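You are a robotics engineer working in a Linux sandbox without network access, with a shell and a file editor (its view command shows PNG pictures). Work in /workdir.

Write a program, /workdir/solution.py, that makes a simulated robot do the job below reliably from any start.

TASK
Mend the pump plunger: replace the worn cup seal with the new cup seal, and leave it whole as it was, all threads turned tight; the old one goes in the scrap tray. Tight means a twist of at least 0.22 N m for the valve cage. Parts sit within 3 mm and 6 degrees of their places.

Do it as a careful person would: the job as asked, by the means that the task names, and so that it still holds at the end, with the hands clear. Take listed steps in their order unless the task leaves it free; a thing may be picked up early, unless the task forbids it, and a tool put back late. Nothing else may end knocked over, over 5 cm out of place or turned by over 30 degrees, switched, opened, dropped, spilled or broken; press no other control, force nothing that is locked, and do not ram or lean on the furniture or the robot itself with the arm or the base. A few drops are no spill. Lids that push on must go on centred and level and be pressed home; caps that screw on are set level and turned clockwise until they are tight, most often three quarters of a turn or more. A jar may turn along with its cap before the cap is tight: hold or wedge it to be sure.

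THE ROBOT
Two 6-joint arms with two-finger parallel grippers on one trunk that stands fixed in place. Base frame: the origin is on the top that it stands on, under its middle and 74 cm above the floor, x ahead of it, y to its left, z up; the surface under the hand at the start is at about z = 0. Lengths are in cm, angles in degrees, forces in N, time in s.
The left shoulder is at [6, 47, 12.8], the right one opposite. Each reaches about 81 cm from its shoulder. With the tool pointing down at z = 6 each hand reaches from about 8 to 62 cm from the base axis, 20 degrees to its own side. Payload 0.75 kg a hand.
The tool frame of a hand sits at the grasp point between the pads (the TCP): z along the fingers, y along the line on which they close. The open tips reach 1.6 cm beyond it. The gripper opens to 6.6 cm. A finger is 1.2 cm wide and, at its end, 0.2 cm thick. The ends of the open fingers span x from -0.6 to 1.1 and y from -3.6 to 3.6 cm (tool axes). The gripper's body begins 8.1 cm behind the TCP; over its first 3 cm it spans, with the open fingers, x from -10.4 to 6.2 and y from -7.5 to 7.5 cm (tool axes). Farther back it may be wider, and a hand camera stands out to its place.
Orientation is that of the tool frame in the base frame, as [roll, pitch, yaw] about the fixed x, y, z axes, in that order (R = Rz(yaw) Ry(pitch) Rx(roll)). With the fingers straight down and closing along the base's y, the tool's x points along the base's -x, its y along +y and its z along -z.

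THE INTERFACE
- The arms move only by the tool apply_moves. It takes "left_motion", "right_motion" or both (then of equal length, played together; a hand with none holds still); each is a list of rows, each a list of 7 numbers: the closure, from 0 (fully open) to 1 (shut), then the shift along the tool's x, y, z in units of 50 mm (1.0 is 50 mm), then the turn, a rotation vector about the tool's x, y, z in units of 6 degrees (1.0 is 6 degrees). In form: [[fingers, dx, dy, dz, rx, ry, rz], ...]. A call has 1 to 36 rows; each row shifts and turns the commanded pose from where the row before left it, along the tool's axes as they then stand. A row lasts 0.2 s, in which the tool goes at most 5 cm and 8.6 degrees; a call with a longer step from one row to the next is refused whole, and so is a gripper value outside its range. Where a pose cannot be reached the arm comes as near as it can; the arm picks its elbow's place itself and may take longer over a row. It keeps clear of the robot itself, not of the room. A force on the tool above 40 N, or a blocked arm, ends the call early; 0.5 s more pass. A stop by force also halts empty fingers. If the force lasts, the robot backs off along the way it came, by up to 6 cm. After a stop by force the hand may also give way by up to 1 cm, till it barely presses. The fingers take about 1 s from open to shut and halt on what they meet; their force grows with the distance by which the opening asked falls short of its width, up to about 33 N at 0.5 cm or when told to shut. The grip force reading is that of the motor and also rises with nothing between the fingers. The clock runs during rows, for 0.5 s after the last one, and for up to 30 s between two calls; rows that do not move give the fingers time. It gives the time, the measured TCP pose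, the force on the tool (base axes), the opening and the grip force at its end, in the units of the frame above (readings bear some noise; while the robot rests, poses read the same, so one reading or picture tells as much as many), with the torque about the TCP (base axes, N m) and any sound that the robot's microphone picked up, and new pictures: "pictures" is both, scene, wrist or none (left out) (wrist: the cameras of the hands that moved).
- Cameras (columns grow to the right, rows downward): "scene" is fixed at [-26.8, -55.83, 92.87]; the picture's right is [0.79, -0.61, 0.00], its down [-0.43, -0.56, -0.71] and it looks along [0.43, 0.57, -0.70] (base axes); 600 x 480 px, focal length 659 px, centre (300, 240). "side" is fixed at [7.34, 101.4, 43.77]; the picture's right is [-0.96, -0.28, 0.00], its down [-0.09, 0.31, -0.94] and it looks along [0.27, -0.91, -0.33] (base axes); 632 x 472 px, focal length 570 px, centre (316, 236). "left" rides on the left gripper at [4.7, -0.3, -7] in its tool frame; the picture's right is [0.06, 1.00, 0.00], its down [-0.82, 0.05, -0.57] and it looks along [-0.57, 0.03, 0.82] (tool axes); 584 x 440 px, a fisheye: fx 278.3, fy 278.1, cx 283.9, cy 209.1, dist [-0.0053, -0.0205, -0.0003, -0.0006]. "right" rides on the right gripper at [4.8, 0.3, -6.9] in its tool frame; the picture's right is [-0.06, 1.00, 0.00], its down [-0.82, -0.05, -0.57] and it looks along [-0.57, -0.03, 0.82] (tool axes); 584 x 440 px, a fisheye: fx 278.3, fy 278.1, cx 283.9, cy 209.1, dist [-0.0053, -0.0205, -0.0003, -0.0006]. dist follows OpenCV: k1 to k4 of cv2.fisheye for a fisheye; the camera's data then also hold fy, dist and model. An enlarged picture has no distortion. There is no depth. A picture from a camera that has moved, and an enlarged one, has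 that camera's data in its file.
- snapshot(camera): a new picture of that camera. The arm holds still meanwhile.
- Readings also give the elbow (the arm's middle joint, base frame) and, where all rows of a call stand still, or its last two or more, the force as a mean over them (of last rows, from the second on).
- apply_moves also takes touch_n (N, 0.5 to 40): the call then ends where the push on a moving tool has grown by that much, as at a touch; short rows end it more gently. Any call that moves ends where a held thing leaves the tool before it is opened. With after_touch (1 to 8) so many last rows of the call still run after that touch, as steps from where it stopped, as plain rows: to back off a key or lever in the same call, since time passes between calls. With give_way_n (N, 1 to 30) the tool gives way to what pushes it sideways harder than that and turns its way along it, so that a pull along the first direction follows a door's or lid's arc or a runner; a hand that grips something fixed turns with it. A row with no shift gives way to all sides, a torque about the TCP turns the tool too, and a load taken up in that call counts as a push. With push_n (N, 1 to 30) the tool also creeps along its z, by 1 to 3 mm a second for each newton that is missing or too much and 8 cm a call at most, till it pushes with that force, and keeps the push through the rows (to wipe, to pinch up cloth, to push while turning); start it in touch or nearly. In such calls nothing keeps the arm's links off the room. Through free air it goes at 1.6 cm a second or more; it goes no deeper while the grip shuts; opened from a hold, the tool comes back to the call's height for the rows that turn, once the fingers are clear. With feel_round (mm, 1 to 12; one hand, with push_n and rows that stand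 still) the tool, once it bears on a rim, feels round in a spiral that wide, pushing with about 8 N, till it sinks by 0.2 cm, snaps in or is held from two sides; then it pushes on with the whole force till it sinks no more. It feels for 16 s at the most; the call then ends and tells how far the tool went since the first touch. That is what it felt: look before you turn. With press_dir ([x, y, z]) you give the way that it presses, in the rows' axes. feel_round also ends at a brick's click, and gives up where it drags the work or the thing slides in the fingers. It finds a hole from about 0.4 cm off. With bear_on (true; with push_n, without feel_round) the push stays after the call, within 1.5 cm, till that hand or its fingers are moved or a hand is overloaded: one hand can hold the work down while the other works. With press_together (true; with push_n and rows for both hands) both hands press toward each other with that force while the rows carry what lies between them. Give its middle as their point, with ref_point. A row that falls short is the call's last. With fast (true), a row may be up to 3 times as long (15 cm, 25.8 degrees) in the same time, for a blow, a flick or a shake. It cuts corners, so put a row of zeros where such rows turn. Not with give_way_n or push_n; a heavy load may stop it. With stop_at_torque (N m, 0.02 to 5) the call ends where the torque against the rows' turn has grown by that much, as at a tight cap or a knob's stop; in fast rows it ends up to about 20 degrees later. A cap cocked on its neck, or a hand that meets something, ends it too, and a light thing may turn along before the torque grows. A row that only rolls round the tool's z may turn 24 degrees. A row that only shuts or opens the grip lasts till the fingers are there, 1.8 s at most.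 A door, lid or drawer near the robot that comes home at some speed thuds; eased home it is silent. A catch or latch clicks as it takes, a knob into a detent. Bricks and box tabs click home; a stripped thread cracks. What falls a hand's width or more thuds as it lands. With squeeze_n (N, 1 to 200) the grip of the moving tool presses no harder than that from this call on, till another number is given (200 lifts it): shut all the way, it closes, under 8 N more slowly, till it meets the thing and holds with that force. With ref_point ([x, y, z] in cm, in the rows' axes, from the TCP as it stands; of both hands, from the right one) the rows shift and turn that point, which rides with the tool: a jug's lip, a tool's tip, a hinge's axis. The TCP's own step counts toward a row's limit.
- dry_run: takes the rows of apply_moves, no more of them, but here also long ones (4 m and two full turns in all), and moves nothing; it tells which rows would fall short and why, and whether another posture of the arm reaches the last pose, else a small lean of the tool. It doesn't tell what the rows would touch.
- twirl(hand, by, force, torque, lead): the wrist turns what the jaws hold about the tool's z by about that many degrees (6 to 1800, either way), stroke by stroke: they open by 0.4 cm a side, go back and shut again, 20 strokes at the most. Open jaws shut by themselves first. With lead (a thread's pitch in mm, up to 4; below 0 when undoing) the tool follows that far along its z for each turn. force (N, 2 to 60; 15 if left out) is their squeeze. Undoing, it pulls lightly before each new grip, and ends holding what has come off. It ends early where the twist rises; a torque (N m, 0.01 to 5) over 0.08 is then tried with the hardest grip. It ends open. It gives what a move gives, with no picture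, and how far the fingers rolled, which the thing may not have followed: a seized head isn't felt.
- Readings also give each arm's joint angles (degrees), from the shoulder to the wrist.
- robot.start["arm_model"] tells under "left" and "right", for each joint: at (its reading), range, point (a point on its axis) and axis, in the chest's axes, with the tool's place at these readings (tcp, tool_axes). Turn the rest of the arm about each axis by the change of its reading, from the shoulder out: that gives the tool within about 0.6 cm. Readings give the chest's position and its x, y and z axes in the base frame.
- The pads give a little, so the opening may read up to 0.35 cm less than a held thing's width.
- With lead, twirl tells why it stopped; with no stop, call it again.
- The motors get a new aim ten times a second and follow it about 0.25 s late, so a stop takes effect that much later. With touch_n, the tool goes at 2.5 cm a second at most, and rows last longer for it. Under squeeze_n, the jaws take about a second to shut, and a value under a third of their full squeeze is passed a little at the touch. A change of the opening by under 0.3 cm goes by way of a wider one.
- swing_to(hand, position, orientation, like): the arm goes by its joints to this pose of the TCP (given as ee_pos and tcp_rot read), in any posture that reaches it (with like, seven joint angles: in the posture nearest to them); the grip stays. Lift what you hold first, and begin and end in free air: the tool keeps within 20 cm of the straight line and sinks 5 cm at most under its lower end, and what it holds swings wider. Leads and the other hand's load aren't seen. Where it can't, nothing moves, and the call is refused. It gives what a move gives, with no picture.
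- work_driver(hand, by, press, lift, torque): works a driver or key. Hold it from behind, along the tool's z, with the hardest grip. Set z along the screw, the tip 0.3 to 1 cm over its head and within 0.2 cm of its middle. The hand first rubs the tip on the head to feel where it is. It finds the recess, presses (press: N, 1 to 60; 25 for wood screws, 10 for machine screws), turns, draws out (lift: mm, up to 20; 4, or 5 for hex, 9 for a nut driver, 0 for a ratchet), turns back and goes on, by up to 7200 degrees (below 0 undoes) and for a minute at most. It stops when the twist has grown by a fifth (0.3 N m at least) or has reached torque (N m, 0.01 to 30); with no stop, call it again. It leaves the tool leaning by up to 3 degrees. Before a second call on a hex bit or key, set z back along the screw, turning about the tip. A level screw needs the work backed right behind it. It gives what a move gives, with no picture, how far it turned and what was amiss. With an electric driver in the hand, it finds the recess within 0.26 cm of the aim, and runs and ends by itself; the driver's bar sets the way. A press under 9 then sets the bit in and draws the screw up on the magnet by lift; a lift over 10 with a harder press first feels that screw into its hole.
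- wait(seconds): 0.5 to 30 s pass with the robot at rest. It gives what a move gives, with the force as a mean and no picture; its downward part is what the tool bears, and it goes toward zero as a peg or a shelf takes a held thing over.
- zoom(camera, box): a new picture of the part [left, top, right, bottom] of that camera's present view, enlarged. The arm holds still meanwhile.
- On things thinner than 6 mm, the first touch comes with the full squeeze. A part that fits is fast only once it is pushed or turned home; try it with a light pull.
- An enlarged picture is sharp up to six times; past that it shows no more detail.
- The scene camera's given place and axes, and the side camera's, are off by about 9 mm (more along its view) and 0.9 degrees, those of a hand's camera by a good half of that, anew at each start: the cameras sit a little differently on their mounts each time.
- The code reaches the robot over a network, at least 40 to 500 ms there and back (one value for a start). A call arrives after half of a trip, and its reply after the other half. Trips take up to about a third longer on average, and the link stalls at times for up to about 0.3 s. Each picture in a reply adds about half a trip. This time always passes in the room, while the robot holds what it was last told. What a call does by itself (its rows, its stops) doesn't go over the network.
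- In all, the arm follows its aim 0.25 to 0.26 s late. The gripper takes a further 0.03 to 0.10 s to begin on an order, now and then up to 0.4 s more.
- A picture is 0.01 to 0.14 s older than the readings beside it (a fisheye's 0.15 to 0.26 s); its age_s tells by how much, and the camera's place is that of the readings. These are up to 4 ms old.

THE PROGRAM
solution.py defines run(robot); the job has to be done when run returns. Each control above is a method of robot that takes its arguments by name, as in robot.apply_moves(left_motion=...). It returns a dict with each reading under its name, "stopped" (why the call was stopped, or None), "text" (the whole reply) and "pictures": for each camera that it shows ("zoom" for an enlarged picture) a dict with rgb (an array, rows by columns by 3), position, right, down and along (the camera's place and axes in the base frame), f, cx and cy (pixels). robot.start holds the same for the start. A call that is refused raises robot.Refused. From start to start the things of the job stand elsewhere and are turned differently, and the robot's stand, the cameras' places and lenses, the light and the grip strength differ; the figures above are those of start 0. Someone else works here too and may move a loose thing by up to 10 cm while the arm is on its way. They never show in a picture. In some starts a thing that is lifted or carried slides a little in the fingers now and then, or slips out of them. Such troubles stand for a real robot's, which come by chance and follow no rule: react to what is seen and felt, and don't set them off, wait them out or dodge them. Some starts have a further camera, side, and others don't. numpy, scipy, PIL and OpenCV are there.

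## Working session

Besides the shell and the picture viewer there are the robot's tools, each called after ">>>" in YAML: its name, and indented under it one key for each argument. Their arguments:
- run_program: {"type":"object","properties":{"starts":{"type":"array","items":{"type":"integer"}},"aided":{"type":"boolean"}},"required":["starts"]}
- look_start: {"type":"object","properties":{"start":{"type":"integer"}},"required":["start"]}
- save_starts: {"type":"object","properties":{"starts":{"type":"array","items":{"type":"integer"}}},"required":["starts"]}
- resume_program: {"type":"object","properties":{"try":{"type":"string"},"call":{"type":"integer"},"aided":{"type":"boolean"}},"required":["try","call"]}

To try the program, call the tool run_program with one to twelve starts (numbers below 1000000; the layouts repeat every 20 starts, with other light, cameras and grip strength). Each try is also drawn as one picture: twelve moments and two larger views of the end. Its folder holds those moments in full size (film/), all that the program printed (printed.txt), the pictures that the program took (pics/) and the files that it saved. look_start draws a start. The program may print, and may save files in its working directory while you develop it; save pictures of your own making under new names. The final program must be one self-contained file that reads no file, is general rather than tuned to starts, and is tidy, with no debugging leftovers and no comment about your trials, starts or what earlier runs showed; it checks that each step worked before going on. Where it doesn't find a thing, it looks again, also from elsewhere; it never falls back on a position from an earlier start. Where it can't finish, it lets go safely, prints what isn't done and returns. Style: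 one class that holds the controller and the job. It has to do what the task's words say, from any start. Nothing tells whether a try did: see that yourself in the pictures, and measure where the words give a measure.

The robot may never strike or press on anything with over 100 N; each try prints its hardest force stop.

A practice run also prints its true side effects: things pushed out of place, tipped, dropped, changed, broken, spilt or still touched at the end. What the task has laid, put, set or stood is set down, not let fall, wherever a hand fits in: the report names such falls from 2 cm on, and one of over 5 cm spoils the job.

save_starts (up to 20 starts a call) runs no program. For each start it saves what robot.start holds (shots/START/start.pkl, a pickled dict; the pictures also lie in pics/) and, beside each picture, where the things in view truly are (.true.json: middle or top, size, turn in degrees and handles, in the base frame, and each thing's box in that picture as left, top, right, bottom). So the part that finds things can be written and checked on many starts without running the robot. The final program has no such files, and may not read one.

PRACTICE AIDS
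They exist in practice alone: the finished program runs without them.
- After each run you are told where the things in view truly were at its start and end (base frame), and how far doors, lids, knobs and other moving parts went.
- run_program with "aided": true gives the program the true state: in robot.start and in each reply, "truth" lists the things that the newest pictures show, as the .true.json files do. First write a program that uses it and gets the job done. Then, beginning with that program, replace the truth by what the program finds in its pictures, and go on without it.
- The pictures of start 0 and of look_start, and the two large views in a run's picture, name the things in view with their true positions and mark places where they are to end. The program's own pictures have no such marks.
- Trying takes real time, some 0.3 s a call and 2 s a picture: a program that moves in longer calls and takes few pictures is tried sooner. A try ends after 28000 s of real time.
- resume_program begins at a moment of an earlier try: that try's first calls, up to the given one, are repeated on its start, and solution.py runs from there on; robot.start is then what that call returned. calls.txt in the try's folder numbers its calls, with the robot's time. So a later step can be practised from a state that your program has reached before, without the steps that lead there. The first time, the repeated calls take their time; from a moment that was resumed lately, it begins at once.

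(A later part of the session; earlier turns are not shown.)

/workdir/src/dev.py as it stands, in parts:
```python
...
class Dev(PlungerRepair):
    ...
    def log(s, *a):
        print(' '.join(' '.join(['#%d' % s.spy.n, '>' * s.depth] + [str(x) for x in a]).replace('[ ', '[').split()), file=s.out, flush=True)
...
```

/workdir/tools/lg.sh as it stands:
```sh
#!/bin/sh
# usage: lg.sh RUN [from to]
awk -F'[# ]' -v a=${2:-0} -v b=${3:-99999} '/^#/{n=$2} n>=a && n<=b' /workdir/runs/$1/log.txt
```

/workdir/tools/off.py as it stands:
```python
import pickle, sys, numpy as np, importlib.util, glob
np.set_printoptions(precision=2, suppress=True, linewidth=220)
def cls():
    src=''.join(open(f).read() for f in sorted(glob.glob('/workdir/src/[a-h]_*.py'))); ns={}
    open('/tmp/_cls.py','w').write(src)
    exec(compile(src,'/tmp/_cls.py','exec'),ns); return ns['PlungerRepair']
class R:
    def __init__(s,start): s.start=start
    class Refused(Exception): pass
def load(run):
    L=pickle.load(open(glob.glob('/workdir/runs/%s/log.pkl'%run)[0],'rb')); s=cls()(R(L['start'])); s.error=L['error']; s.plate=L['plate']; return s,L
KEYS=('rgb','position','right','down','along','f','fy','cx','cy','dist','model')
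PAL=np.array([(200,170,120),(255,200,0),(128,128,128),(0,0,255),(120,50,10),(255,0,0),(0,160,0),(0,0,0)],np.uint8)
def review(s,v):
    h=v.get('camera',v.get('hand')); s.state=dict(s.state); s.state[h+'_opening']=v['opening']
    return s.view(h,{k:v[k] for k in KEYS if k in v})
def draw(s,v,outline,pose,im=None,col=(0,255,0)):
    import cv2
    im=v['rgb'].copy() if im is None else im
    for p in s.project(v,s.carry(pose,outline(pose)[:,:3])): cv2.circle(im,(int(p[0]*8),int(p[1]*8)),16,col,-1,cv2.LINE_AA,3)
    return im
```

>>> run_program:
  starts: [0,1,2,3,4,5,8,9,10,11]
  aided: true

```text
start 0: the program ran to its end; ended at 513 s after 304 calls; force stops 0; side effects: pp worn was dropped, not set down; picture: runs/012_start0/film.png
truly, at the start (base frame, cm): cup seal middle [21.4, 27.6, 0.7], turned 76.0 degrees; seal spacer middle [30.5, 5.0, 5.5], turned -90.0 degrees; cup seal middle [30.5, 5.0, 7.5], turned -90.0 degrees; pressure ring middle [30.5, 5.0, 8.2], turned -90.0 degrees; valve cage middle [30.5, 5.0, 12.7], turned -90.0 degrees; worn cup seal middle [30.5, 5.0, 4.5], turned -90.0 degrees; scrap top [19.2, -11.8, 0.4], turned -83.0 degrees
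truly, at the end (base frame, cm): cup seal middle [28.6, 17.2, 2.2], turned 169.0 degrees; seal spacer middle [25.0, 18.4, 2.2], turned 32.0 degrees; cup seal middle [25.4, 13.3, 1.1], turned 148.0 degrees; pressure ring middle [44.9, 15.3, 1.0], turned 52.0 degrees; valve cage middle [14.8, 7.7, 1.9], turned 123.0 degrees; worn cup seal middle [21.6, 13.4, 1.7], turned 73.0 degrees; scrap top [19.2, -11.8, 0.4], turned -83.0 degrees; pump plunger leaflet middle [63.6, 34.7, 13.3], turned -91.0 degrees; scrap tray middle [19.2, -11.8, 1.4], turned -83.0 degrees

start 1: the program ran to its end; ended at 455 s after 315 calls; force stops 0; side effects: pp worn was dropped, not set down; picture: runs/012_start1/film.png
truly, at the start (base frame, cm): cup seal middle [8.7, 18.8, 0.7], turned -58.0 degrees; seal spacer middle [20.5, 5.0, 5.5], turned -90.0 degrees; cup seal middle [20.5, 5.0, 7.5], turned -90.0 degrees; pressure ring middle [20.5, 5.0, 8.2], turned -90.0 degrees; valve cage middle [20.5, 5.0, 12.7], turned -90.0 degrees; worn cup seal middle [20.5, 5.0, 4.5], turned -90.0 degrees; scrap top [26.7, -21.1, 0.4], turned -116.0 degrees; pump plunger leaflet middle [47.4, 28.4, 13.3], turned -73.0 degrees; scrap tray middle [26.7, -21.1, 1.4], turned -116.0 degrees; pump cylinder middle [58.0, -31.0, 3.4], turned -82.0 degrees
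truly, at the end (base frame, cm): cup seal middle [14.0, 10.4, 1.1], turned -48.0 degrees; seal spacer middle [20.0, 17.0, 1.3], turned 143.0 degrees; cup seal middle [22.4, -3.3, 1.2], turned 134.0 degrees; pressure ring middle [25.6, 14.0, 1.9], turned 89.0 degrees; valve cage middle [-9.9, 14.2, 1.9], turned -116.0 degrees; worn cup seal middle [21.3, 13.4, 2.4], turned -177.0 degrees; scrap top [26.7, -21.1, 0.4], turned -116.0 degrees; scrap tray middle [26.7, -21.1, 1.4], turned -116.0 degrees; pump plunger leaflet middle [47.4, 28.4, 13.3], turned -73.0 degrees

start 2: the program ran to its end; ended at 340 s after 234 calls; force stops 0; side effects: none; picture: runs/012_start2/film.png
truly, at the start (base frame, cm): cup seal middle [9.8, 11.2, 0.7], turned -51.0 degrees; seal spacer middle [25.5, 5.0, 5.5], turned -90.0 degrees; cup seal middle [25.5, 5.0, 7.5], turned -90.0 degrees; pressure ring middle [25.5, 5.0, 8.2], turned -90.0 degrees; valve cage middle [25.5, 5.0, 12.7], turned -90.0 degrees; worn cup seal middle [25.5, 5.0, 4.5], turned -90.0 degrees; scrap top [16.4, -19.7, 0.4], turned -85.0 degrees; scrap tray middle [16.4, -19.7, 1.4], turned -85.0 degrees; pump plunger leaflet middle [55.4, 32.1, 13.3], turned -84.0 degrees
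truly, at the end (base frame, cm): cup seal middle [-6.8, 24.1, 0.7], turned -53.0 degrees; seal spacer middle [25.5, 5.0, 5.5], turned -90.0 degrees; cup seal middle [25.5, 5.0, 7.5], turned -90.0 degrees; pressure ring middle [25.5, 5.0, 8.2], turned -90.0 degrees; valve cage middle [-0.4, 12.0, 1.9], turned -134.0 degrees; worn cup seal middle [25.5, 5.0, 4.5], turned -90.0 degrees; scrap top [16.4, -19.7, 0.4], turned -85.0 degrees; scrap tray middle [16.4, -19.7, 1.4], turned -85.0 degrees; pump plunger leaflet middle [55.4, 32.1, 13.3], turned -84.0 degrees
Traceback (most recent call last):
  File "solution.py", line 1300, in run
    experiment(d)
    ~~~~~~~~~~^^^
  File "solution.py", line 1366, in experiment
    s.move(name, 'table')
    ~~~~~~^^^^^^^^^^^^^^^
  File "solution.py", line 1284, in method
    try: r = getattr(PlungerRepair, name)(s, *a, **k)
             ~~~~~~~~~~~~~~~~~~~~~~~~~~~~^^^^^^^^^^^^
  File "solution.py", line 1173, in move
    raise RuntimeError("too many attempts failed")
RuntimeError: too many attempts failed

start 3: the program ran to its end; ended at 497 s after 307 calls; force stops 0; side effects: pp worn was dropped, not set down; picture: runs/012_start3/film.png
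truly, at the start (base frame, cm): cup seal middle [21.5, 25.5, 0.7], turned 168.0 degrees; seal spacer middle [30.5, 5.0, 5.5], turned -90.0 degrees; cup seal middle [30.5, 5.0, 7.5], turned -90.0 degrees; pressure ring middle [30.5, 5.0, 8.2], turned -90.0 degrees; valve cage middle [30.5, 5.0, 12.7], turned -90.0 degrees; worn cup seal middle [30.5, 5.0, 4.5], turned -90.0 degrees; scrap top [25.8, -19.2, 0.4], turned -84.0 degrees; pump plunger leaflet middle [58.9, 25.6, 13.3], turned -110.0 degrees; scrap tray middle [25.8, -19.2, 1.4], turned -84.0 degrees
truly, at the end (base frame, cm): cup seal middle [18.1, -0.6, 0.7], turned 10.0 degrees; seal spacer middle [8.1, -4.2, 1.3], turned 33.0 degrees; cup seal middle [26.8, 13.8, 1.1], turned -84.0 degrees; pressure ring middle [30.2, 21.5, 1.0], turned -66.0 degrees; valve cage middle [15.6, 16.9, 1.9], turned -103.0 degrees; worn cup seal middle [12.0, 1.8, 0.7], turned 134.0 degrees; scrap top [25.8, -19.2, 0.4], turned -84.0 degrees; scrap tray middle [25.8, -19.2, 1.4], turned -84.0 degrees

start 4: the program ran to its end; ended at 614 s after 349 calls; force stops 0; side effects: none; picture: runs/012_start4/film.png
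truly, at the start (base frame, cm): cup seal middle [18.7, 9.4, 0.7], turned -36.0 degrees; seal spacer middle [30.5, 10.0, 5.5], turned -90.0 degrees; cup seal middle [30.5, 10.0, 7.5], turned -90.0 degrees; pressure ring middle [30.5, 10.0, 8.2], turned -90.0 degrees; valve cage middle [30.5, 10.0, 12.7], turned -90.0 degrees; worn cup seal middle [30.5, 10.0, 4.5], turned -90.0 degrees; scrap top [32.6, -16.1, 0.4], turned -92.0 degrees; scrap tray middle [32.6, -16.1, 1.4], turned -92.0 degrees
truly, at the end (base frame, cm): cup seal middle [19.4, 2.5, 0.7], turned -113.0 degrees; seal spacer middle [29.6, 25.9, 1.3], turned 89.0 degrees; cup seal middle [54.4, -25.3, 2.6], turned -102.0 degrees; pressure ring middle [25.4, 19.5, 1.0], turned -82.0 degrees; valve cage middle [38.9, 43.0, 1.9], turned -155.0 degrees; worn cup seal middle [37.4, 25.6, 0.7], turned -101.0 degrees; scrap top [32.6, -16.1, 0.4], turned -92.0 degrees; scrap tray middle [32.6, -16.1, 1.4], turned -92.0 degrees

start 5: the program ran to its end; ended at 364 s after 262 calls; force stops 0; side effects: pp worn was dropped, not set down; picture: runs/012_start5/film.png
truly, at the start (base frame, cm): cup seal middle [41.6, -3.8, 0.7], turned 123.0 degrees; seal spacer middle [30.5, -5.0, 5.5], turned -90.0 degrees; cup seal middle [30.5, -5.0, 7.5], turned -90.0 degrees; pressure ring middle [30.5, -5.0, 8.2], turned -90.0 degrees; valve cage middle [30.5, -5.0, 12.7], turned -90.0 degrees; worn cup seal middle [30.5, -5.0, 4.5], turned -90.0 degrees; scrap top [40.6, -22.3, 0.4], turned -51.0 degrees; scrap tray middle [40.6, -22.3, 1.4], turned -51.0 degrees; pump plunger leaflet middle [56.2, 29.1, 13.3], turned -109.0 degrees
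truly, at the end (base frame, cm):

start 8: the program ran to its end; ended at 375 s after 234 calls; force stops 0; side effects: none; picture: runs/012_start8/film.png
truly, at the start (base frame, cm): cup seal middle [20.6, 25.4, 0.7], turned 53.0 degrees; seal spacer middle [25.5, -5.0, 5.5], turned -90.0 degrees; cup seal middle [25.5, -5.0, 7.5], turned -90.0 degrees; pressure ring middle [25.5, -5.0, 8.2], turned -90.0 degrees; valve cage middle [25.5, -5.0, 12.7], turned -90.0 degrees; worn cup seal middle [25.5, -5.0, 4.5], turned -90.0 degrees; scrap top [31.6, -22.8, 0.4], turned -121.0 degrees; scrap tray middle [31.6, -22.8, 1.4], turned -121.0 degrees; pump plunger leaflet middle [47.0, 31.3, 13.3], turned -104.0 degrees
truly, at the end (base frame, cm): cup seal middle [21.7, 2.5, 1.4], turned 34.0 degrees; seal spacer middle [26.1, -20.6, 1.3], turned 103.0 degrees; cup seal middle [5.1, -26.3, 0.7], turned 137.0 degrees; pressure ring middle [38.8, -26.1, 1.9], turned -128.0 degrees; valve cage middle [40.8, -7.5, 1.9], turned 120.0 degrees; worn cup seal middle [30.7, -28.8, 2.6], turned -117.0 degrees; scrap top [32.7, -24.2, 0.4], turned -128.0 degrees; scrap tray middle [32.7, -24.2, 1.4], turned -128.0 degrees; pump plunger leaflet middle [47.0, 31.3, 13.3], turned -104.0 degrees

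start 9: the program ran to its end; ended at 403 s after 258 calls; force stops 0; side effects: pp worn was dropped, not set down; picture: runs/012_start9/film.png
truly, at the start (base frame, cm): cup seal middle [13.2, 10.3, 0.7], turned 6.0 degrees; seal spacer middle [20.5, 0.0, 5.5], turned -90.0 degrees; cup seal middle [20.5, 0.0, 7.5], turned -90.0 degrees; pressure ring middle [20.5, 0.0, 8.2], turned -90.0 degrees; valve cage middle [20.5, 0.0, 12.7], turned -90.0 degrees; worn cup seal middle [20.5, 0.0, 4.5], turned -90.0 degrees; scrap top [11.5, -20.2, 0.4], turned -97.0 degrees; pump plunger leaflet middle [40.8, 33.5, 13.3], turned -93.0 degrees; scrap tray middle [11.5, -20.2, 1.4], turned -97.0 degrees; pump cylinder middle [58.0, -36.0, 3.4], turned -82.0 degrees
truly, at the end (base frame, cm):

start 10: the program ran to its end; ended at 425 s after 283 calls; force stops 0; side effects: pp worn was dropped, not set down; picture: runs/012_start10/film.png
truly, at the start (base frame, cm): cup seal middle [18.0, 14.9, 0.7], turned 107.0 degrees; seal spacer middle [25.5, 5.0, 5.5], turned -90.0 degrees; cup seal middle [25.5, 5.0, 7.5], turned -90.0 degrees; pressure ring middle [25.5, 5.0, 8.2], turned -90.0 degrees; valve cage middle [25.5, 5.0, 12.7], turned -90.0 degrees; worn cup seal middle [25.5, 5.0, 4.5], turned -90.0 degrees; scrap top [26.5, -19.3, 0.4], turned -121.0 degrees; scrap tray middle [26.5, -19.3, 1.4], turned -121.0 degrees; pump plunger leaflet middle [58.9, 36.5, 13.3], turned -91.0 degrees
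truly, at the end (base frame, cm): cup seal middle [26.9, 15.7, 2.3], turned 161.0 degrees; seal spacer middle [30.2, 15.2, 1.3], turned -71.0 degrees; cup seal middle [6.5, 2.9, 2.6], turned 87.0 degrees; pressure ring middle [24.3, 19.3, 1.0], turned -177.0 degrees; valve cage middle [22.4, 23.5, 1.9], turned 110.0 degrees; worn cup seal middle [28.3, 10.8, 1.4], turned 32.0 degrees; scrap top [26.5, -19.3, 0.4], turned -121.0 degrees; scrap tray middle [26.5, -19.3, 1.4], turned -121.0 degrees; pump plunger leaflet middle [58.9, 36.5, 13.3], turned -91.0 degrees

start 11: the program ran to its end; ended at 467 s after 258 calls; force stops 0; side effects: pp worn was dropped, not set down; picture: runs/012_start11/film.png
truly, at the start (base frame, cm): cup seal middle [18.1, 11.7, 0.7], turned -177.0 degrees; seal spacer middle [20.5, -5.0, 5.5], turned -90.0 degrees; cup seal middle [20.5, -5.0, 7.5], turned -90.0 degrees; pressure ring middle [20.5, -5.0, 8.2], turned -90.0 degrees; valve cage middle [20.5, -5.0, 12.7], turned -90.0 degrees; worn cup seal middle [20.5, -5.0, 4.5], turned -90.0 degrees; scrap top [27.2, -23.2, 0.4], turned -101.0 degrees; scrap tray middle [27.2, -23.2, 1.4], turned -101.0 degrees; pump plunger leaflet middle [43.0, 20.3, 13.3], turned -94.0 degrees
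truly, at the end (base frame, cm): cup seal middle [31.8, -16.7, 2.5], turned 162.0 degrees; seal spacer middle [38.0, -7.8, 1.3], turned -125.0 degrees; cup seal middle [16.5, -10.8, 1.5], turned -147.0 degrees; pressure ring middle [20.9, -18.9, 1.0], turned 127.0 degrees; valve cage middle [49.3, -14.2, 1.9], turned 96.0 degrees; worn cup seal middle [27.2, -21.2, 1.1], turned -67.0 degrees; scrap top [27.3, -23.3, 0.4], turned -101.0 degrees; scrap tray middle [27.3, -23.3, 1.4], turned -101.0 degrees; pump plunger leaflet middle [43.0, 20.3, 13.3], turned -94.0 degrees; pump cylinder middle [58.0, -41.0, 3.4], turned -82.0 degrees
```

```bash
cd /workdir; for r in runs/012_*; do echo "== $r"; grep -E "DROP|LANDED|ERR|BAD|NONE|STOP|= (grip_at|pick_loose|pick_off_stem)" $r/log.txt | cut -c1-150 | head -34; done
```

```text
== runs/012_start0
#85 DROP valve cage [-17.58 8.58 5.51]
#90 LANDED valve cage [-17.52 8.58 3.6 ] 0
#103 DROP valve cage [-1.65 2.69 12.79]
#108 LANDED valve cage [-15.64 3.04 1.9 ] 91
#125 DROP pressure ring [7.75 7.76 8.89]
#130 LANDED pressure ring [7.77 7.73 1. ] 0
#142 DROP pressure ring [1.56 12.06 7.97]
#147 LANDED pressure ring [1.66 12.07 1. ] 0
#159 DROP pressure ring [2.4 2.32 13. ]
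#164 LANDED pressure ring [14.62 9.99 1. ] 180
#182 DROP sound seal [-0.69 1.31 13.51]
#187 LANDED sound seal [-4.52 8.3 1.1 ] 170
#209 DROP spacer [0.23 10.62 10.01]
#214 LANDED spacer [0.23 10.6 1.3 ] 0
#226 DROP spacer [2.15 7.14 12.38]
#231 LANDED spacer [-5.72 13.23 2.2 ] 75
#251 DROP worn seal [2.21 14.38 9.92]
#256 LANDED worn seal [2.21 14.46 0.7 ] 0
#268 DROP worn seal [-5.3 4.51 13.56]
#273 LANDED worn seal [-8.62 8.49 1.6 ] 24
#292 DROP new seal [0.21 8.52 12.2 ]
#297 LANDED new seal [-1.64 12.24 2.2 ] 46
== runs/012_start1
#84 DROP valve cage [0.51 5.37 13.19]
#89 LANDED valve cage [-30.49 8.9 1.9 ] 91
#106 > = grip_at False
#106 = pick_off_stem False
#118 DROP pressure ring [2.03 2.05 13.32]
#123 LANDED pressure ring [12.77 12.73 1. ] 0
#140 DROP pressure ring [0.8 3.24 13.24]
#145 LANDED pressure ring [4.42 8.14 2. ] 90
#163 DROP sound seal [0.69 10.76 10.71]
#168 LANDED sound seal [1.88 12.12 0.7 ] 0
#182 DROP sound seal [-2.57 -6.93 11.13]
#187 LANDED sound seal [1.98 -8.28 1.2 ] 169
#209 DROP spacer [-0.07 -0.03 13.39]
#214 LANDED spacer [0. 0. 5.5] 0
#233 DROP spacer [1.2 8.5 10.83]
#238 LANDED spacer [1.51 9.02 1.3 ] 0
#251 DROP spacer [-0.52 6.63 11.78]
#256 LANDED spacer [-0.62 11.99 1.3 ] 180
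#279 DROP worn seal [0.33 3.41 13.35]
#284 LANDED worn seal [0.72 8.41 2.4 ] 38
#303 DROP new seal [-5.71 5.22 11.72]
#308 LANDED new seal [-6.55 5.33 1.1 ] 11
== runs/012_start10
#80 DROP valve cage [-6.99 16.05 6.12]
#85 LANDED valve cage [-2.45 16.69 1.9 ] 91
#102 DROP pressure ring [1.79 19.9 8. ]
#107 LANDED pressure ring [2.14 20.31 1. ] 0
#120 DROP pressure ring [1.89 6.75 12.44]
#125 LANDED pressure ring [-0.14 12.6 1. ] 180
#143 DROP sound seal [5.38 9.78 9. ]
#148 LANDED sound seal [6.27 10.32 0.7 ] 0
#152 > FIT sound seal NONE share 0.00/1 | true [17.84 15.09 0.79] tilt 0 | true [38.46 8.56 0.79] tilt 0
#152 = pick_loose False
#166 DROP sound seal [3.14 3.83 13.48]
#171 LANDED sound seal [-18.99 -2.16 2.6 ] 85
#190 DROP spacer [2.91 4.63 13.17]
#195 LANDED spacer [14.75 17.45 1.3 ] 0
#213 DROP spacer [6.86 1.68 11.96]
#218 LANDED spacer [7.09 1.62 1.3 ] 0
#230 DROP spacer [1.3 3.17 13.01]
#235 LANDED spacer [4.67 10.21 1.3 ] 0
#248 DROP worn seal [0.99 2.05 13.4 ]
#253 LANDED worn seal [2.78 5.81 1.4 ] 165
#271 DROP new seal [2.54 9.01 12.28]
#276 LANDED new seal [1.37 10.7 2.3 ] 52
== runs/012_start11
#82 DROP valve cage [5.44 -7.39 11.84]
#87 LANDED valve cage [28.69 -9.52 1.9 ] 91
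#104 DROP pressure ring [-2.19 -6.84 12.12]
#109 LANDED pressure ring [ 0.24 -13.9 1. ] 180
#127 DROP sound seal [-3.59 -5.41 13.41]
#132 LANDED sound seal [-4.07 -5.75 1.5 ] 22
#151 DROP spacer [8.5 -4.54 9.81]
#156 LANDED spacer [8.45 -4.6 1.3 ] 0
#168 DROP spacer [5.4 -2.97 13.1 ]
#173 LANDED spacer [17.47 -3. 1.3 ] 180
#192 DROP worn seal [11.46 -16.32 9.52]
#197 LANDED worn seal [ 6.52 -16.27 1.1 ] 180
#216 DROP new seal [-0.19 0.11 13.1 ]
#221 LANDED new seal [0. 0.1 4.5] 0
#246 DROP new seal [11.26 -11.81 9.67]
#251 LANDED new seal [11.17 -11.83 2.5 ] 71
== runs/012_start2
#84 DROP valve cage [-4.05 4.52 12.63]
#89 LANDED valve cage [-25.89 7.04 1.9 ] 91
#100 > = grip_at False
#100 = pick_off_stem False
#106 > = grip_at False
#106 = pick_off_stem False
#112 > = grip_at False
#112 = pick_off_stem False
#118 >> = grip_at False
#118 > = pick_off_stem False
#124 >> = grip_at False
#124 > = pick_off_stem False
#130 >> = grip_at False
#130 > = pick_off_stem False
#136 >> = grip_at False
#136 > = pick_off_stem False
#142 >> = grip_at False
#142 > = pick_off_stem False
#148 >> = grip_at False
#148 > = pick_off_stem False
#154 >> = grip_at False
#154 > = pick_off_stem False
#160 >> = grip_at False
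#160 > = pick_off_stem False
#166 >> = grip_at False
#166 > = pick_off_stem False
#172 >> = grip_at False
#172 > = pick_off_stem False
#178 >> = grip_at False
#178 > = pick_off_stem False
#184 >> = grip_at False
#184 > = pick_off_stem False
#190 >> = grip_at False
#190 > = pick_off_stem False
== runs/012_start3
#82 DROP valve cage [4.49 20.81 6.54]
#87 LANDED valve cage [4.53 20.79 3.6 ] 0
#100 DROP valve cage [-1.15 1.43 12.97]
#105 LANDED valve cage [-14.88 11.92 1.9 ] 91
#122 DROP pressure ring [-0.84 19.93 7.35]
#127 LANDED pressure ring [-0.77 20. 1. ] 0
#138 DROP pressure ring [1.59 12.02 9.7 ]
#143 LANDED pressure ring [1.62 12. 1. ] 0
#154 DROP pressure ring [0.11 16.41 9.61]
#159 LANDED pressure ring [-0.18 16.5 1. ] 0
#171 DROP sound seal [-3.75 8.48 10.54]
#176 LANDED sound seal [-3.69 8.81 1.1 ] 10
#198 DROP spacer [-0.06 20.78 7.53]
#203 LANDED spacer [0.03 23.6 1.3 ] 0
#215 DROP spacer [-2.61 -1.76 13.41]
#220 LANDED spacer [-22.41 -9.17 1.3 ] 180
#239 DROP worn seal [-4.08 -2.81 13.47]
#244 LANDED worn seal [-18.5 -3.17 0.7 ] 180
#262 DROP new seal [-2.76 1.36 13.31]
#267 LANDED new seal [-12.3 -1.48 0.7 ] 0
#278 DROP new seal [2.23 12.62 10.38]
#283 LANDED new seal [2.42 12.7 0.7 ] 0
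#295 DROP new seal [-4.81 -4.26 13.43]
#300 LANDED new seal [-12.41 -5.58 0.7 ] 180
== runs/012_start4
#84 DROP valve cage [2.63 6.56 11.66]
#89 LANDED valve cage [8.65 32.94 1.9 ] 91
#108 DROP pressure ring [-7.38 14.56 7.24]
#113 LANDED pressure ring [-7.39 14.46 1. ] 0
#124 DROP pressure ring [-4.09 8.01 11.4 ]
#129 LANDED pressure ring [-4.01 11.53 1. ] 0
#140 DROP pressure ring [-5.07 9.47 10.3 ]
#145 LANDED pressure ring [-5.03 9.54 1. ] 0
#157 DROP sound seal [-1.37 3.31 13.5 ]
#162 LANDED sound seal [-0.44 21.3 0.7 ] 0
#174 DROP sound seal [0.93 5.33 13.38]
#179 LANDED sound seal [23.63 -35.48 2.6 ] 85
#198 DROP spacer [-0.07 0.16 13.41]
#203 LANDED spacer [0. 0. 5.5] 0
#222 DROP spacer [-0.85 7.07 12.07]
#227 LANDED spacer [-0.78 15.91 1.3 ] 180
#246 DROP worn seal [-5.64 4.3 13.57]
#251 LANDED worn seal [-7.37 3.76 0.7 ] 0
#264 DROP worn seal [2.69 8.53 11.9 ]
#269 LANDED worn seal [3.47 9.67 0.7 ] 0
#281 DROP worn seal [6.9 15.44 6.94]
#286 LANDED worn seal [7.02 15.55 0.7 ] 0
#298 DROP new seal [7.44 -0.41 11.72]
#303 LANDED new seal [7.39 -1.46 0.7 ] 0
#319 DROP new seal [-0.16 -0.02 13.41]
#324 LANDED new seal [-0.1 0. 4.5] 0
#343 DROP new seal [-2.3 -2.55 13.67]
#348 LANDED new seal [-11.16 -7.42 0.7 ] 0
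== runs/012_start5
#83 DROP valve cage [-5.49 -7.79 11.27]
#88 LANDED valve cage [-19.32 -21.97 3.6 ] 180
#109 >> . r n12 t156 [30.15 -4.39 16.3 ] tilt [-0.2 -0. ] lag [-0.16 -0.08 1.99] F [-1.6, -1.2, -0.5] Mz -0.02 op 2.31 0.1 j6 1.6 STOP stopped in row 
#110 DROP pressure ring [-1.42 -4.99 13.6 ]
#115 LANDED pressure ring [0. 0. 8.2] 0
#132 DROP pressure ring [-2.82 -1.48 13.56]
#137 LANDED pressure ring [-11.98 -6.35 1. ] 180
#155 DROP sound seal [ 1.16 -13.4 10.95]
#160 LANDED sound seal [ 2.06 -14.59 2.4 ] 57
#181 DROP spacer [6.33 -9.58 11.39]
#186 LANDED spacer [5.73 -8.18 1.3 ] 0
#198 DROP spacer [-2.02 -18.57 8.76]
#203 LANDED spacer [-2.03 -18.51 1.3 ] 0
#215 DROP spacer [-2.06 -3.23 13.21]
#220 LANDED spacer [-19.24 -15.77 2.2 ] 75
#239 DROP worn seal [-0.82 -2.07 13.62]
#244 LANDED worn seal None None
#257 DROP new seal [-5.9 0.07 13.56]
#262 LANDED new seal None None
== runs/012_start8
#84 DROP valve cage [3.88 -4.06 13.11]
#89 LANDED valve cage [15.31 -2.42 1.9 ] 91
#106 DROP pressure ring [10.72 -19.55 7.49]
#111 LANDED pressure ring [12.91 -20.93 2. ] 90
#133 DROP sound seal [-6.6 -3.16 11.04]
#138 LANDED sound seal [-1.46 -7.71 1.4 ] 165
#157 DROP spacer [-6.28 -8.42 9.4 ]
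#162 LANDED spacer [-6.95 -8.54 1.3 ] 0
#174 DROP spacer [2.46 -4.86 13.3 ]
#179 LANDED spacer [ 0.68 -15.6 1.3 ] 180
#198 DROP worn seal [ 4.6 -24.09 7.23]
#203 LANDED worn seal [ 5.33 -23.77 2.6 ] 45
#222 DROP new seal [-3.75 7.28 11.29]
#227 LANDED new seal [-3.84 7.48 1.4 ] 19
== runs/012_start9
#81 DROP valve cage [28.14 17.99 15.94]
#86 LANDED valve cage [11.6 0.75 1.9 ] 91
#103 DROP pressure ring [0.06 13.93 8.59]
#108 LANDED pressure ring [0.14 13.9 1. ] 0
#120 . l n12 t188 [20.09 14.05 4.48] tilt [0.5 -0.5] lag [-0.23 -14.03 11.88] F [-0.8, -2.2, 1.4] Mz 0.01 op 2.33 0.1 j6 8.2 STOP stopped in row 1 (le
#121 DROP pressure ring [12.5 18.2 28.62]
#126 LANDED pressure ring [0.04 14. 1. ] 0
#137 DROP pressure ring [-0.66 14.09 8.58]
#142 LANDED pressure ring [-1.57 16.29 1. ] 0
#154 DROP sound seal [-0.69 2.46 13.3 ]
#159 LANDED sound seal [-1.56 13.19 1.9 ] 35
#182 DROP spacer [-0.79 1.91 13.06]
#187 LANDED spacer [-0.36 13.1 1.3 ] 180
#206 DROP worn seal [-3.07 3.08 13.23]
#211 LANDED worn seal [-11.15 -10.75 0.7 ] 0
#230 DROP worn seal [-3.48 6.31 12.46]
#235 LANDED worn seal [-3.64 9.28 1.5 ] 161
#253 DROP new seal [10.49 2.03 11.65]
#258 LANDED new seal None None
```

```bash
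cd /workdir && tools/lg.sh 012_start2 94 113 | cut -c1-200; echo;  tools/lg.sh 012_start1 94 118 | cut -c1-200; echo; tools/lg.sh 012_start9 76 84 | cut -c1-200; tools/lg.sh 012_start9 112 122 | cut -c1-200
```

```text
#94 . l n7 t158 [-1.11 10.85 23.98] tilt [0.9 0.3] lag [-2.87 0.09 0.11] F [6.5, 0.4, -2.2] Mz 0.12 op 6.58 0.0 j6 -17.6
#96 PICK_OFF_STEM pressure ring
#96 > LOOK_DOWN_STEM pressure ring
#97 >> . l n16 t163 [27.06 2.55 16.57] tilt [-0.6 -1.7] lag [-1.62 2. -0.53] F [-8.0, 15.8, -4.8] Mz -0.03 op 6.58 0.1 j6 -5.5
#98 >> FIT pressure ring [25.58 4.85 7.54] tilt 1 in tool [3. -0.34 8.99] [-2. 0.] share 0.96/1 | err [0.05 -0.01 0.31] true tilt 0
#98 > GRIP_AT left pressure ring [25.68 4.59 10.07]
#99 >> . l n7 t166 [27.18 2.27 15.81] tilt [0.4 -1.9] lag [-1.9 2.17 0.92] F [9.4, -18.5, 3.5] Mz 0.0 op 6.58 0.1 j6 -4.8
#100 >> . l n3 t167 [26.99 2.04 16.04] tilt [1.1 -2.7] lag [-1.82 2.18 0.95] F [6.6, -12.2, -0.1] Mz -0.02 op 6.58 0.1 j6 -4.5
#100 > = grip_at False
#100 = pick_off_stem False
#100 FIND pressure ring
#100 > LOOK_DOWN_STEM pressure ring
#101 >> . l n3 t169 [26.86 2.22 16.73] tilt [1.1 -2.7] lag [-1.87 2.27 0.97] F [5.9, -11.3, -0.9] Mz -0.03 op 6.58 0.0 j6 -4.1
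#102 >> FIT pressure ring [25.58 4.9 7.5 ] tilt 1 in tool [3.46 -0.19 9.05] [-3. 0.] share 0.94/1 | err [0.03 0.03 0.28] true tilt 0
#102 PICK_OFF_STEM pressure ring
#102 > LOOK_DOWN_STEM pressure ring
#103 >> . l n3 t171 [26.84 2.19 16.96] tilt [1.4 -2.9] lag [-1.85 2.2 0.99] F [9.5, -18.9, 4.3] Mz -0.02 op 6.58 0.0 j6 -4.3
#104 >> FIT pressure ring [25.59 4.88 7.54] tilt 1 in tool [3.57 -0.22 9.24] [-4. 1.] share 0.94/1 | err [0.04 0.01 0.32] true tilt 0
#104 > GRIP_AT left pressure ring [25.68 4.59 10.07]
#105 >> . l n8 t173 [26.82 2.04 16.93] tilt [1.4 -3.4] lag [-1.85 2.13 0.81] F [8.5, -17.1, 4.4] Mz -0.01 op 6.58 0.1 j6 -4.1
#106 >> . l n4 t175 [26.85 1.97 17. ] tilt [1.5 -3.6] lag [-1.83 2.18 0.48] F [7.2, -14.0, 3.5] Mz -0.05 op 6.58 0.0 j6 -4.1
#106 > = grip_at False
#106 = pick_off_stem False
#106 FIND pressure ring
#106 > LOOK_DOWN_STEM pressure ring
#107 >> . l n3 t176 [26.89 1.88 16.96] tilt [1.6 -4. ] lag [-1.79 2.18 1.04] F [9.5, -19.1, 4.7] Mz -0.02 op 6.58 0.1 j6 -4.3
#108 >> FIT pressure ring [25.58 4.9 7.57] tilt 1 in tool [4.08 -0.11 9.14] [-6. 0.] share 1.00/1 | err [0.03 0.02 0.35] true tilt 0
#108 PICK_OFF_STEM pressure ring
#108 > LOOK_DOWN_STEM pressure ring
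#109 >> . l n3 t178 [26.62 2.63 17.06] tilt [1. -2.] lag [-1.84 2.27 0.97] F [8.4, -17.8, 1.8] Mz -0.05 op 6.58 0.0 j6 -4.2
#110 >> FIT pressure ring [25.61 4.82 7.54] tilt 1 in tool [2.9 -0.16 9.41] [-1. 1.] share 0.94/1 | err [0.06 -0.02 0.32] true tilt 0
#110 > GRIP_AT left pressure ring [25.68 4.59 10.07]
#111 >> . l n7 t181 [26.74 2.22 17.33] tilt [1.5 -3.1] lag [-1.85 2.19 0.54] F [6.8, -14.5, 3.6] Mz -0.03 op 6.58 0.1 j6 -4.3
#112 >> . l n4 t183 [26.86 2.12 17.19] tilt [1.4 -3.6] lag [-1.69 2.22 0.4 ] F [5.6, -13.6, 4.0] Mz -0.03 op 6.58 0.2 j6 -4.3
#112 > = grip_at False
#112 = pick_off_stem False
#112 FIND pressure ring
#112 > LOOK_DOWN_STEM pressure ring
#113 >> . l n3 t184 [26.96 2.03 17.3 ] tilt [1.6 -3.9] lag [-1.75 2.21 0.75] F [3.9, -8.5, 0.2] Mz -0.03 op 6.58 0.0 j6 -4.1

#94 . l n17 t142 [-4.92 10.2 22.88] tilt [0.4 0.2] lag [0.14 -0.22 0.26] F [3.5, 11.5, -6.5] Mz -0.05 op 6.59 0.0 j6 78.7
#96 PICK_OFF_STEM pressure ring
#96 > LOOK_DOWN_STEM pressure ring
#97 >> . l n17 t146 [20.87 5.23 16.18] tilt [-0.5 -0.6] lag [0.23 -0.02 -0.48] F [0.5, -2.5, 4.6] Mz 0.04 op 6.59 0.0 j6 0.8
#98 >> FIT pressure ring [21.34 5.29 7.31] tilt 0 in tool [0. 0.59 8.81] [0. -1.] share 0.96/1 | err [0.03 0.02 0.09] true tilt 0
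#98 > GRIP_AT left pressure ring [21.42 5. 10.07]
#99 >> . l n5 t148 [21.44 5.07 14.25] tilt [0.2 -0.1] lag [0.25 0.06 -0.49] F [0.2, -1.9, 6.2] Mz 0.03 op 6.59 0.0 j6 0.5
#100 >> . l n5 t150 [21.5 5.08 12.41] tilt [0.2 -0.1] lag [0.11 0.05 -0.57] F [0.4, -1.4, 5.6] Mz 0.04 op 6.59 0.1 j6 0.5
#101 >> . l n5 t151 [21.46 5.04 10.53] tilt [-0. -0.1] lag [-0.03 0.05 -0.57] F [-0.3, -2.3, 5.1] Mz -0.01 op 6.59 0.0 j6 0.3
#102 >> . l n2 t152 [21.46 5.04 9.96] tilt [-0. -0.2] lag [-0.14 0.02 -0.51] F [1.9, -1.7, 5.0] Mz 0.0 op 6.59 0.1 j6 0.4
#103 >> . l n2 t158 [21.17 5.02 9.8 ] tilt [-0.2 0.3] lag [0.15 0.03 -0.35] F [-1.6, 1.3, 7.6] Mz -0.04 op 4.18 33.1 j6 0.6
#105 >> . l n2 t162 [20.42 4.71 9.83] tilt [-1.1 -0.2] lag [0.9 0.34 -0.39] F [-3.3, -6.1, 0.9] Mz 0.0 op 6.5 0.0 j6 0.5
#106 >> . l n5 t163 [21.91 5.35 14.97] tilt [0.4 0.5] lag [0.21 -0.11 1.48] F [0.0, -0.4, -7.6] Mz 0.04 op 6.59 0.0 j6 0.7
#106 > = grip_at False
#106 = pick_off_stem False
#106 FIND pressure ring
#106 > LOOK_DOWN_STEM pressure ring
#107 >> . l n2 t164 [21.3 5.37 16.17] tilt [0.3 -0.1] lag [-0.04 -0.19 1.31] F [1.0, 0.0, -7.0] Mz 0.01 op 6.59 0.0 j6 0.6
#108 >> FIT pressure ring [21.23 5.33 7.49] tilt 0 in tool [0.08 -0.1 8.67] [-0. 0.] share 0.93/1 | err [0.02 0.05 0.27] true tilt 0
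#108 PICK_OFF_STEM pressure ring
#108 > LOOK_DOWN_STEM pressure ring
#109 >> . l n2 t165 [21.21 5.25 16.36] tilt [0.1 -0.3] lag [0.13 -0.23 -0.13] F [-4.2, 9.4, -3.1] Mz -0.02 op 6.59 0.2 j6 0.7
#110 >> FIT pressure ring [21.21 5.32 7.44] tilt 0 in tool [0.15 0.07 8.9 ] [-0. 0.] share 0.98/1 | err [0. 0.05 0.22] true tilt 0
#110 > GRIP_AT left pressure ring [21.42 5. 10.07]
#111 >> . l n5 t167 [21.32 5.04 14.47] tilt [0. -0.2] lag [0.14 0.01 -0.52] F [-0.3, -1.3, 5.5] Mz 0.02 op 6.59 0.0 j6 0.6
#112 >> . l n5 t169 [21.48 5.05 12.35] tilt [-0.1 0. ] lag [0.06 0.05 -0.46] F [-1.4, 4.1, 1.4] Mz 0.03 op 6.59 0.0 j6 0.4
#113 >> . l n5 t170 [21.48 5.04 10.59] tilt [0. 0.1] lag [-0.09 0.03 -0.53] F [1.3, -1.9, 5.3] Mz 0.01 op 6.59 0.0 j6 0.4
#114 >> . l n2 t171 [21.48 5.01 10.13] tilt [0.1 -0.2] lag [-0.17 0.03 -0.56] F [1.4, -2.6, 5.2] Mz -0.07 op 6.59 0.1 j6 0.8
#115 >> . l n2 t173 [21.38 5.05 9.98] tilt [0.2 0. ] lag [-0.07 -0.02 -0.42] F [1.3, -2.1, 6.3] Mz 0.0 op 3.83 32.9 j6 1.1
#117 >> . l n12 t177 [21.27 5.08 15.9 ] tilt [-0.3 0.3] lag [0.08 -0.09 1.74] F [0.5, -1.8, -9.3] Mz 0.02 op 3.83 33.3 j6 0.4
#118 . l n4 t178 [23.45 7.11 16.1 ] tilt [-0.3 0.3] lag [0.05 0.06 1.24] F [6.6, -16.3, 1.3] Mz -0.04 op 3.83 33.3 j6 0.6
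#118 DROP pressure ring [2.03 2.05 13.32]

#76 >> . l n2 t118 [19.94 0.37 17.06] tilt [-0.1 -0.2] lag [0.05 -0.06 -0.25] F [-2.6, 7.5, 0.8] Mz 0.08 op 2.93 32.3 j6 -149.8
#78 >> . l n14 t123 [20.02 0.33 17.18] tilt [0.2 -0.3] lag [-0.02 -0.01 -0.2 ] F [-1.7, 5.4, 1.2] Mz -0.03 op 2.93 32.3 j6 149.5
#79 >> . l n3 t124 [20.01 0.37 17.93] tilt [0.1 0. ] lag [0.02 -0.14 -0.03] F [-5.7, 17.9, -9.5] Mz -0.04 op 2.93 33.1 j6 149.9
#80 >> . l n6 t126 [19.98 0.41 20.59] tilt [0.1 0. ] lag [0.03 -0.1 0. ] F [-6.3, 19.8, -10.3] Mz 0.01 op 2.93 32.7 j6 150.3
#81 . l n22 t131 [48.29 18.48 23.04] tilt [-1.1 -0.7] lag [0.22 0.17 -0.08] F [-17.2, 9.0, -7.7] Mz 0.04 op 2.93 33.2 j6 26.5
#81 DROP valve cage [28.14 17.99 15.94]
#82 . l n5 t133 [52.56 20.32 17.53] tilt [-0.5 -0.2] lag [0.25 -0.01 -0.37] F [-13.6, 5.7, -2.2] Mz 0.03 op 6.57 0.0 j6 13.1 TEXT heard: thud
#83 . l n9 t136 [43.42 22.14 29.96] tilt [0.1 0.1] lag [-0.55 -0.01 1.25] F [20.4, -13.3, 13.9] Mz 0.05 op 6.58 0.2 j6 0.2
#112 > FIT pressure ring [19.99 14.31 0.06] tilt 0 in tool [0.37 -0.07 4.93] [0. -0.] share 0.97/1 | err [-0.16 0.01 0.07] true tilt 0
#112 > GRIP_AT left pressure ring [20.13 14.06 2.92]
#113 >> . l n5 t179 [20.1 13.91 3.45] tilt [0.5 -0.7] lag [-0.2 0.25 -0.48] F [0.6, 0.1, 4.9] Mz 0.04 op 6.57 0.0 j6 8.1
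#114 >> . l n2 t181 [20.13 13.92 2.99] tilt [0.5 -0.7] lag [-0.09 0.32 -0.53] F [-1.2, -1.4, 6.6] Mz 0.05 op 6.57 0.0 j6 8.1
#115 >> . l n2 t182 [20.23 14.03 2.9 ] tilt [0.4 -0.6] lag [-0.16 0.33 -0.49] F [-0.8, -0.7, 3.1] Mz 0.02 op 6.57 0.0 j6 7.4
#116 >> . l n2 t183 [20.22 14.05 2.88] tilt [0.4 -0.5] lag [-0.22 0.24 -0.4 ] F [-0.2, 0.5, 4.4] Mz -0.01 op 6.57 0.0 j6 7.8
#117 >> . l n2 t184 [20.21 14.07 2.86] tilt [0.4 -0.5] lag [-0.21 0.22 -0.38] F [-1.0, 1.0, 4.4] Mz -0.03 op 3.82 32.6 j6 7.8
#119 >> . l n4 t187 [20.09 14.1 4.31] tilt [0.5 -0.3] lag [0.07 -0.31 1.07] F [1.7, -0.4, -9.0] Mz 0.01 op 2.53 0.1 j6 8.2
#120 . l n12 t188 [20.09 14.05 4.48] tilt [0.5 -0.5] lag [-0.23 -14.03 11.88] F [-0.8, -2.2, 1.4] Mz 0.01 op 2.33 0.1 j6 8.2 STOP stopped in row 1 (left hand): the held thing left the tool; the comman
#121 . l n16 t192 [32.72 18.37 31.41] tilt [0.4 -0.4] lag [0.19 -0.1 -0.1 ] F [-11.5, 10.5, -11.1] Mz 0.03 op 2.33 0.0 j6 0.7
#121 DROP pressure ring [12.5 18.2 28.62]
#122 . l n3 t193 [36.51 19.67 31.46] tilt [0.4 -0.6] lag [0.1 -0.12 -0.2 ] F [-12.4, 9.9, -10.9] Mz 0.07 op 6.61 0.2 j6 -0.4
```

```bash
cd /workdir && tools/lg.sh 012_start2 84 95 | cut -c1-200; python3 - <<'E'
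import pickle,glob,re,collections
L=pickle.load(open('runs/012_start2/log.pkl','rb'))
for c in L['calls']:
    if c[0] in (91,94): print(c[0],c[3]['text'],[k for k in c[3]])
seen=collections.Counter(); ex={}
for f in glob.glob('runs/01*/log.pkl')+glob.glob('runs/009*/log.pkl'):
    L=pickle.load(open(f,'rb'))
    for c in L['calls']:
        for l in c[3]['text'].split('\n'):
            k=re.sub(r'[-\d.]+','#',l)[:60]; seen[k]+=1; ex[k]=(f,c[0],l[:420])
for k,v in seen.items():
    if v<300: print(v,ex[k])
E
```

```text
#84 . l n7 t143 [21.74 9.61 19.75] tilt [0. 0.] lag [-0.06 0.17 1.26] F [6.0, -16.3, 2.5] Mz 0.03 op 2.85 32.5 j6 111.6
#84 DROP valve cage [-4.05 4.52 12.63]
#85 . l n3 t144 [20.52 11.23 19.17] tilt [0.3 -0.6] lag [-0.05 0.1 0.79] F [4.7, -13.0, 4.1] Mz 0.09 op 6.58 0.1 j6 99.0 TEXT heard: thud
#86 . l n16 t148 [19.02 15.02 22.06] tilt [0.2 -0.4] lag [0.05 0.25 0.61] F [3.0, -8.7, 0.1] Mz 0.02 op 6.58 0.0 j6 0.2
#89 LANDED valve cage [-25.89 7.04 1.9 ] 91
#91 . l n11 t156 [5.33 9.34 24.02] tilt [0.1 -0.3] lag [-0.01 -0.23 -0.01] F [0.9, 11.1, -5.7] Mz 0.04 op 6.58 0.0 j6 -40.9
#94 . l n7 t158 [-1.11 10.85 23.98] tilt [0.9 0.3] lag [-2.87 0.09 0.11] F [6.5, 0.4, -2.2] Mz 0.12 op 6.58 0.0 j6 -17.6
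91 time: 155.6
left_ee_pos: [5.78, 9.66, 23.83]
left_tcp_rot: [179.4, -2.6, 47.8]
left_wrist_force: [0.9, 11.1, -5.7]
left_moment: [-0.28, 0.04, 0.04]
left_opening: 6.58
left_grip_force: 0.0
left_joint angles: [91.5, 3.8, 0.0, 83.4, -2.2, 94.4, -40.9]
left_elbow: [5.64, 38.94, 42.3]
right_ee_pos: [20.78, -33.0, 33.43]
right_tcp_rot: [177.2, 2.3, -139.8]
right_wrist_force: [0.0, 1.0, 0.5]
right_moment: [-0.03, 0.01, -0.01]
right_opening: 6.62
right_grip_force: 0.1
right_joint angles: [40.8, -27.0, 0.0, 95.2, 2.9, 109.5, 1.5]
right_elbow: [-0.46, -52.57, 42.25]
left joints allow a turn about the tool's z of: [130.0, -210.0]
chest position: [0.0, 0.03, 12.79]
chest axes: [[1.0, 0.0, 0.0], [0.0, 1.0, 0.0], [0.0, 0.0, 1.0]] ['stopped', 'text', 'time', 'left_ee_pos', 'left_tcp_rot', 'left_wrist_force', 'left_moment', 'left_opening', 'left_grip_force', 'left_joint angles', 'left_elbow', 'right_ee_pos', 'right_tcp_rot', 'right_wrist_force', 'right_moment', 'right_opening', 'right_grip_force', 'right_joint angles', 'right_elbow', "left joints allow a turn about the tool's z of", 'chest position', 'chest axes', 'truth']
94 time: 158.3
left_ee_pos: [-0.6, 11.08, 23.81]
left_tcp_rot: [178.0, -3.1, 60.8]
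left_wrist_force: [6.5, 0.4, -2.2]
left_moment: [-0.97, 0.82, 0.12]
left_opening: 6.58
left_grip_force: 0.0
left_joint angles: [101.9, 2.7, 0.0, 84.9, -2.8, 94.8, -17.6]
left_elbow: [4.44, 39.71, 42.52]
left hand out of reach, approached as far as the arm can: row 5 (row 5: the arm would meet the robot's body; short by 0.8 cm and 1.0 degrees)
right_ee_pos: [20.77, -33.0, 33.43]
right_tcp_rot: [177.2, 2.3, -139.8]
right_wrist_force: [0.7, 1.2, 0.4]
right_moment: [-0.01, -0.01, -0.02]
right_opening: 6.62
right_grip_force: 0.1
right_joint angles: [40.8, -27.0, 0.0, 95.2, 2.9, 109.5, 1.5]
right_elbow: [-0.46, -52.57, 42.25]
left joints allow a turn about the tool's z of: [0.0, -190.0]
chest position: [0.0, 0.03, 12.79]
chest axes: [[1.0, 0.0, 0.0], [0.0, 1.0, 0.0], [0.0, 0.0, 1.0]] ['stopped', 'text', 'time', 'left_ee_pos', 'left_tcp_rot', 'left_wrist_force', 'left_moment', 'left_opening', 'left_grip_force', 'left_joint angles', 'left_elbow', 'left hand out of reach, approached as far as the arm can', 'right_ee_pos', 'right_tcp_rot', 'right_wrist_force', 'right_moment', 'right_opening', 'right_grip_force', 'right_joint angles', 'right_elbow', "left joints allow a turn about the tool's z of", 'chest position', 'chest axes', 'truth']
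40 ('runs/012_start8/log.pkl', 223, 'heard: thud')
5 ('runs/009_start8/log.pkl', 395, 'stopped in row 21 (right hand): the torque grew by the amount asked; the commanded pose is now the measured one')
2 ('runs/012_start9/log.pkl', 120, 'stopped in row 1 (left hand): the held thing left the tool; the commanded pose is now the measured one')
8 ('runs/010_start1/log.pkl', 373, 'stopped in row 17 (left hand): the torque grew by the amount asked; the commanded pose is now the measured one')
2 ('runs/012_start5/log.pkl', 109, 'stopped in row 12 (right hand): the held thing left the tool; the commanded pose is now the measured one')
1 ('runs/012_start2/log.pkl', 94, "left hand out of reach, approached as far as the arm can: row 5 (row 5: the arm would meet the robot's body; short by 0.8 cm and 1.0 degrees)")
2 ('runs/012_start5/log.pkl', 84, 'heard: thud, thud')
5 ('runs/009_start0/log.pkl', 89, 'right hand out of reach, approached as far as the arm can: row 12 (row 12: joint 2 at its end (1 is at the shoulder); short by 1.3 cm and 1.0 degrees)')
38 ('runs/009_start0/log.pkl', 101, 'stops so far: 5, the hardest at 52 N')
5 ('runs/009_start0/log.pkl', 101, 'stopped in row 7 (right hand): the force on the tool passed its limit at 40 N (the readings are from after the stop); the commanded pose is now the measured one')
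```

```bash
cd /workdir && cat >> tools/off.py <<'E'
def load2(run):
    import cv2
    s,L=load(run); s.wood=L['wood']
    fs=[f for f in sorted(glob.glob('/workdir/runs/%s/pics/*.png'%run)) if '/000_' not in f and 'scene' not in f and 'side' not in f]
    assert len(fs)==len(L['views']),(run,len(fs),len(L['views']))
    for v,f in zip(L['views'],fs): v['file']=f
    t=L['start'].get('truth'); s.S=np.array([x for x in t if x['name']=='valve cage'][0]['centre'])*[1,1,0] if t else None
    return s,L
def see(s,v):
    import cv2
    return review(s,dict(v,rgb=cv2.imread(v['file'])[...,::-1].copy()))
def state(s,L,n):
    s.__dict__.update(pickle.loads([x for x in L['states'] if x[0]<=n][-1][2]))
def sheet(ims,path,cols=6,w=260,h=240):
    import cv2
    o=np.zeros(((len(ims)+cols-1)//cols*h,cols*w,3),np.uint8)
    for i,(im,t) in enumerate(ims):
        k=min(w/im.shape[1],h/im.shape[0]); im=cv2.resize(im,(int(im.shape[1]*k),int(im.shape[0]*k)),interpolation=cv2.INTER_AREA)
        for j,l in enumerate(t.split('\n')): cv2.putText(im,l,(3,14+14*j),0,.42,(0,0,0),3); cv2.putText(im,l,(3,14+14*j),0,.42,(255,255,255),1)
        o[i//cols*h:i//cols*h+im.shape[0], i%cols*w:i%cols*w+im.shape[1]]=im
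    cv2.imwrite(path,o[...,::-1])
TRUE = {'valve cage': 'valve cage', 'pressure ring': 'pressure ring', 'sound seal': 'cup seal', 'new seal': 'cup seal', 'spacer': 'seal spacer', 'worn seal': 'worn cup seal'}
E
cat > /tmp/b1.py <<'E'
import sys; sys.path.insert(0,'/workdir/tools')
from off import *
ims=[]
for r in sorted(glob.glob('/workdir/runs/012_*')):
    run=r.split('/')[-1]; s,L=load2(run); last=None
    for v in L['views']:
        if 'case' in v and v['case'][3]=='zoom' and v['case'][2]>5 and (last is None or (last!=v['case'][1]).any()):
            last=v['case'][1]; w=see(s,v); ims.append((w['rgb'],'%s #%d\n%s %d'%(run[4:],v['n'],v['case'][0],v['case'][2])))
print(len(ims)); sheet(ims,'/tmp/a.png',8,230,200)
E
python3 /tmp/b1.py
```

```text
46
```

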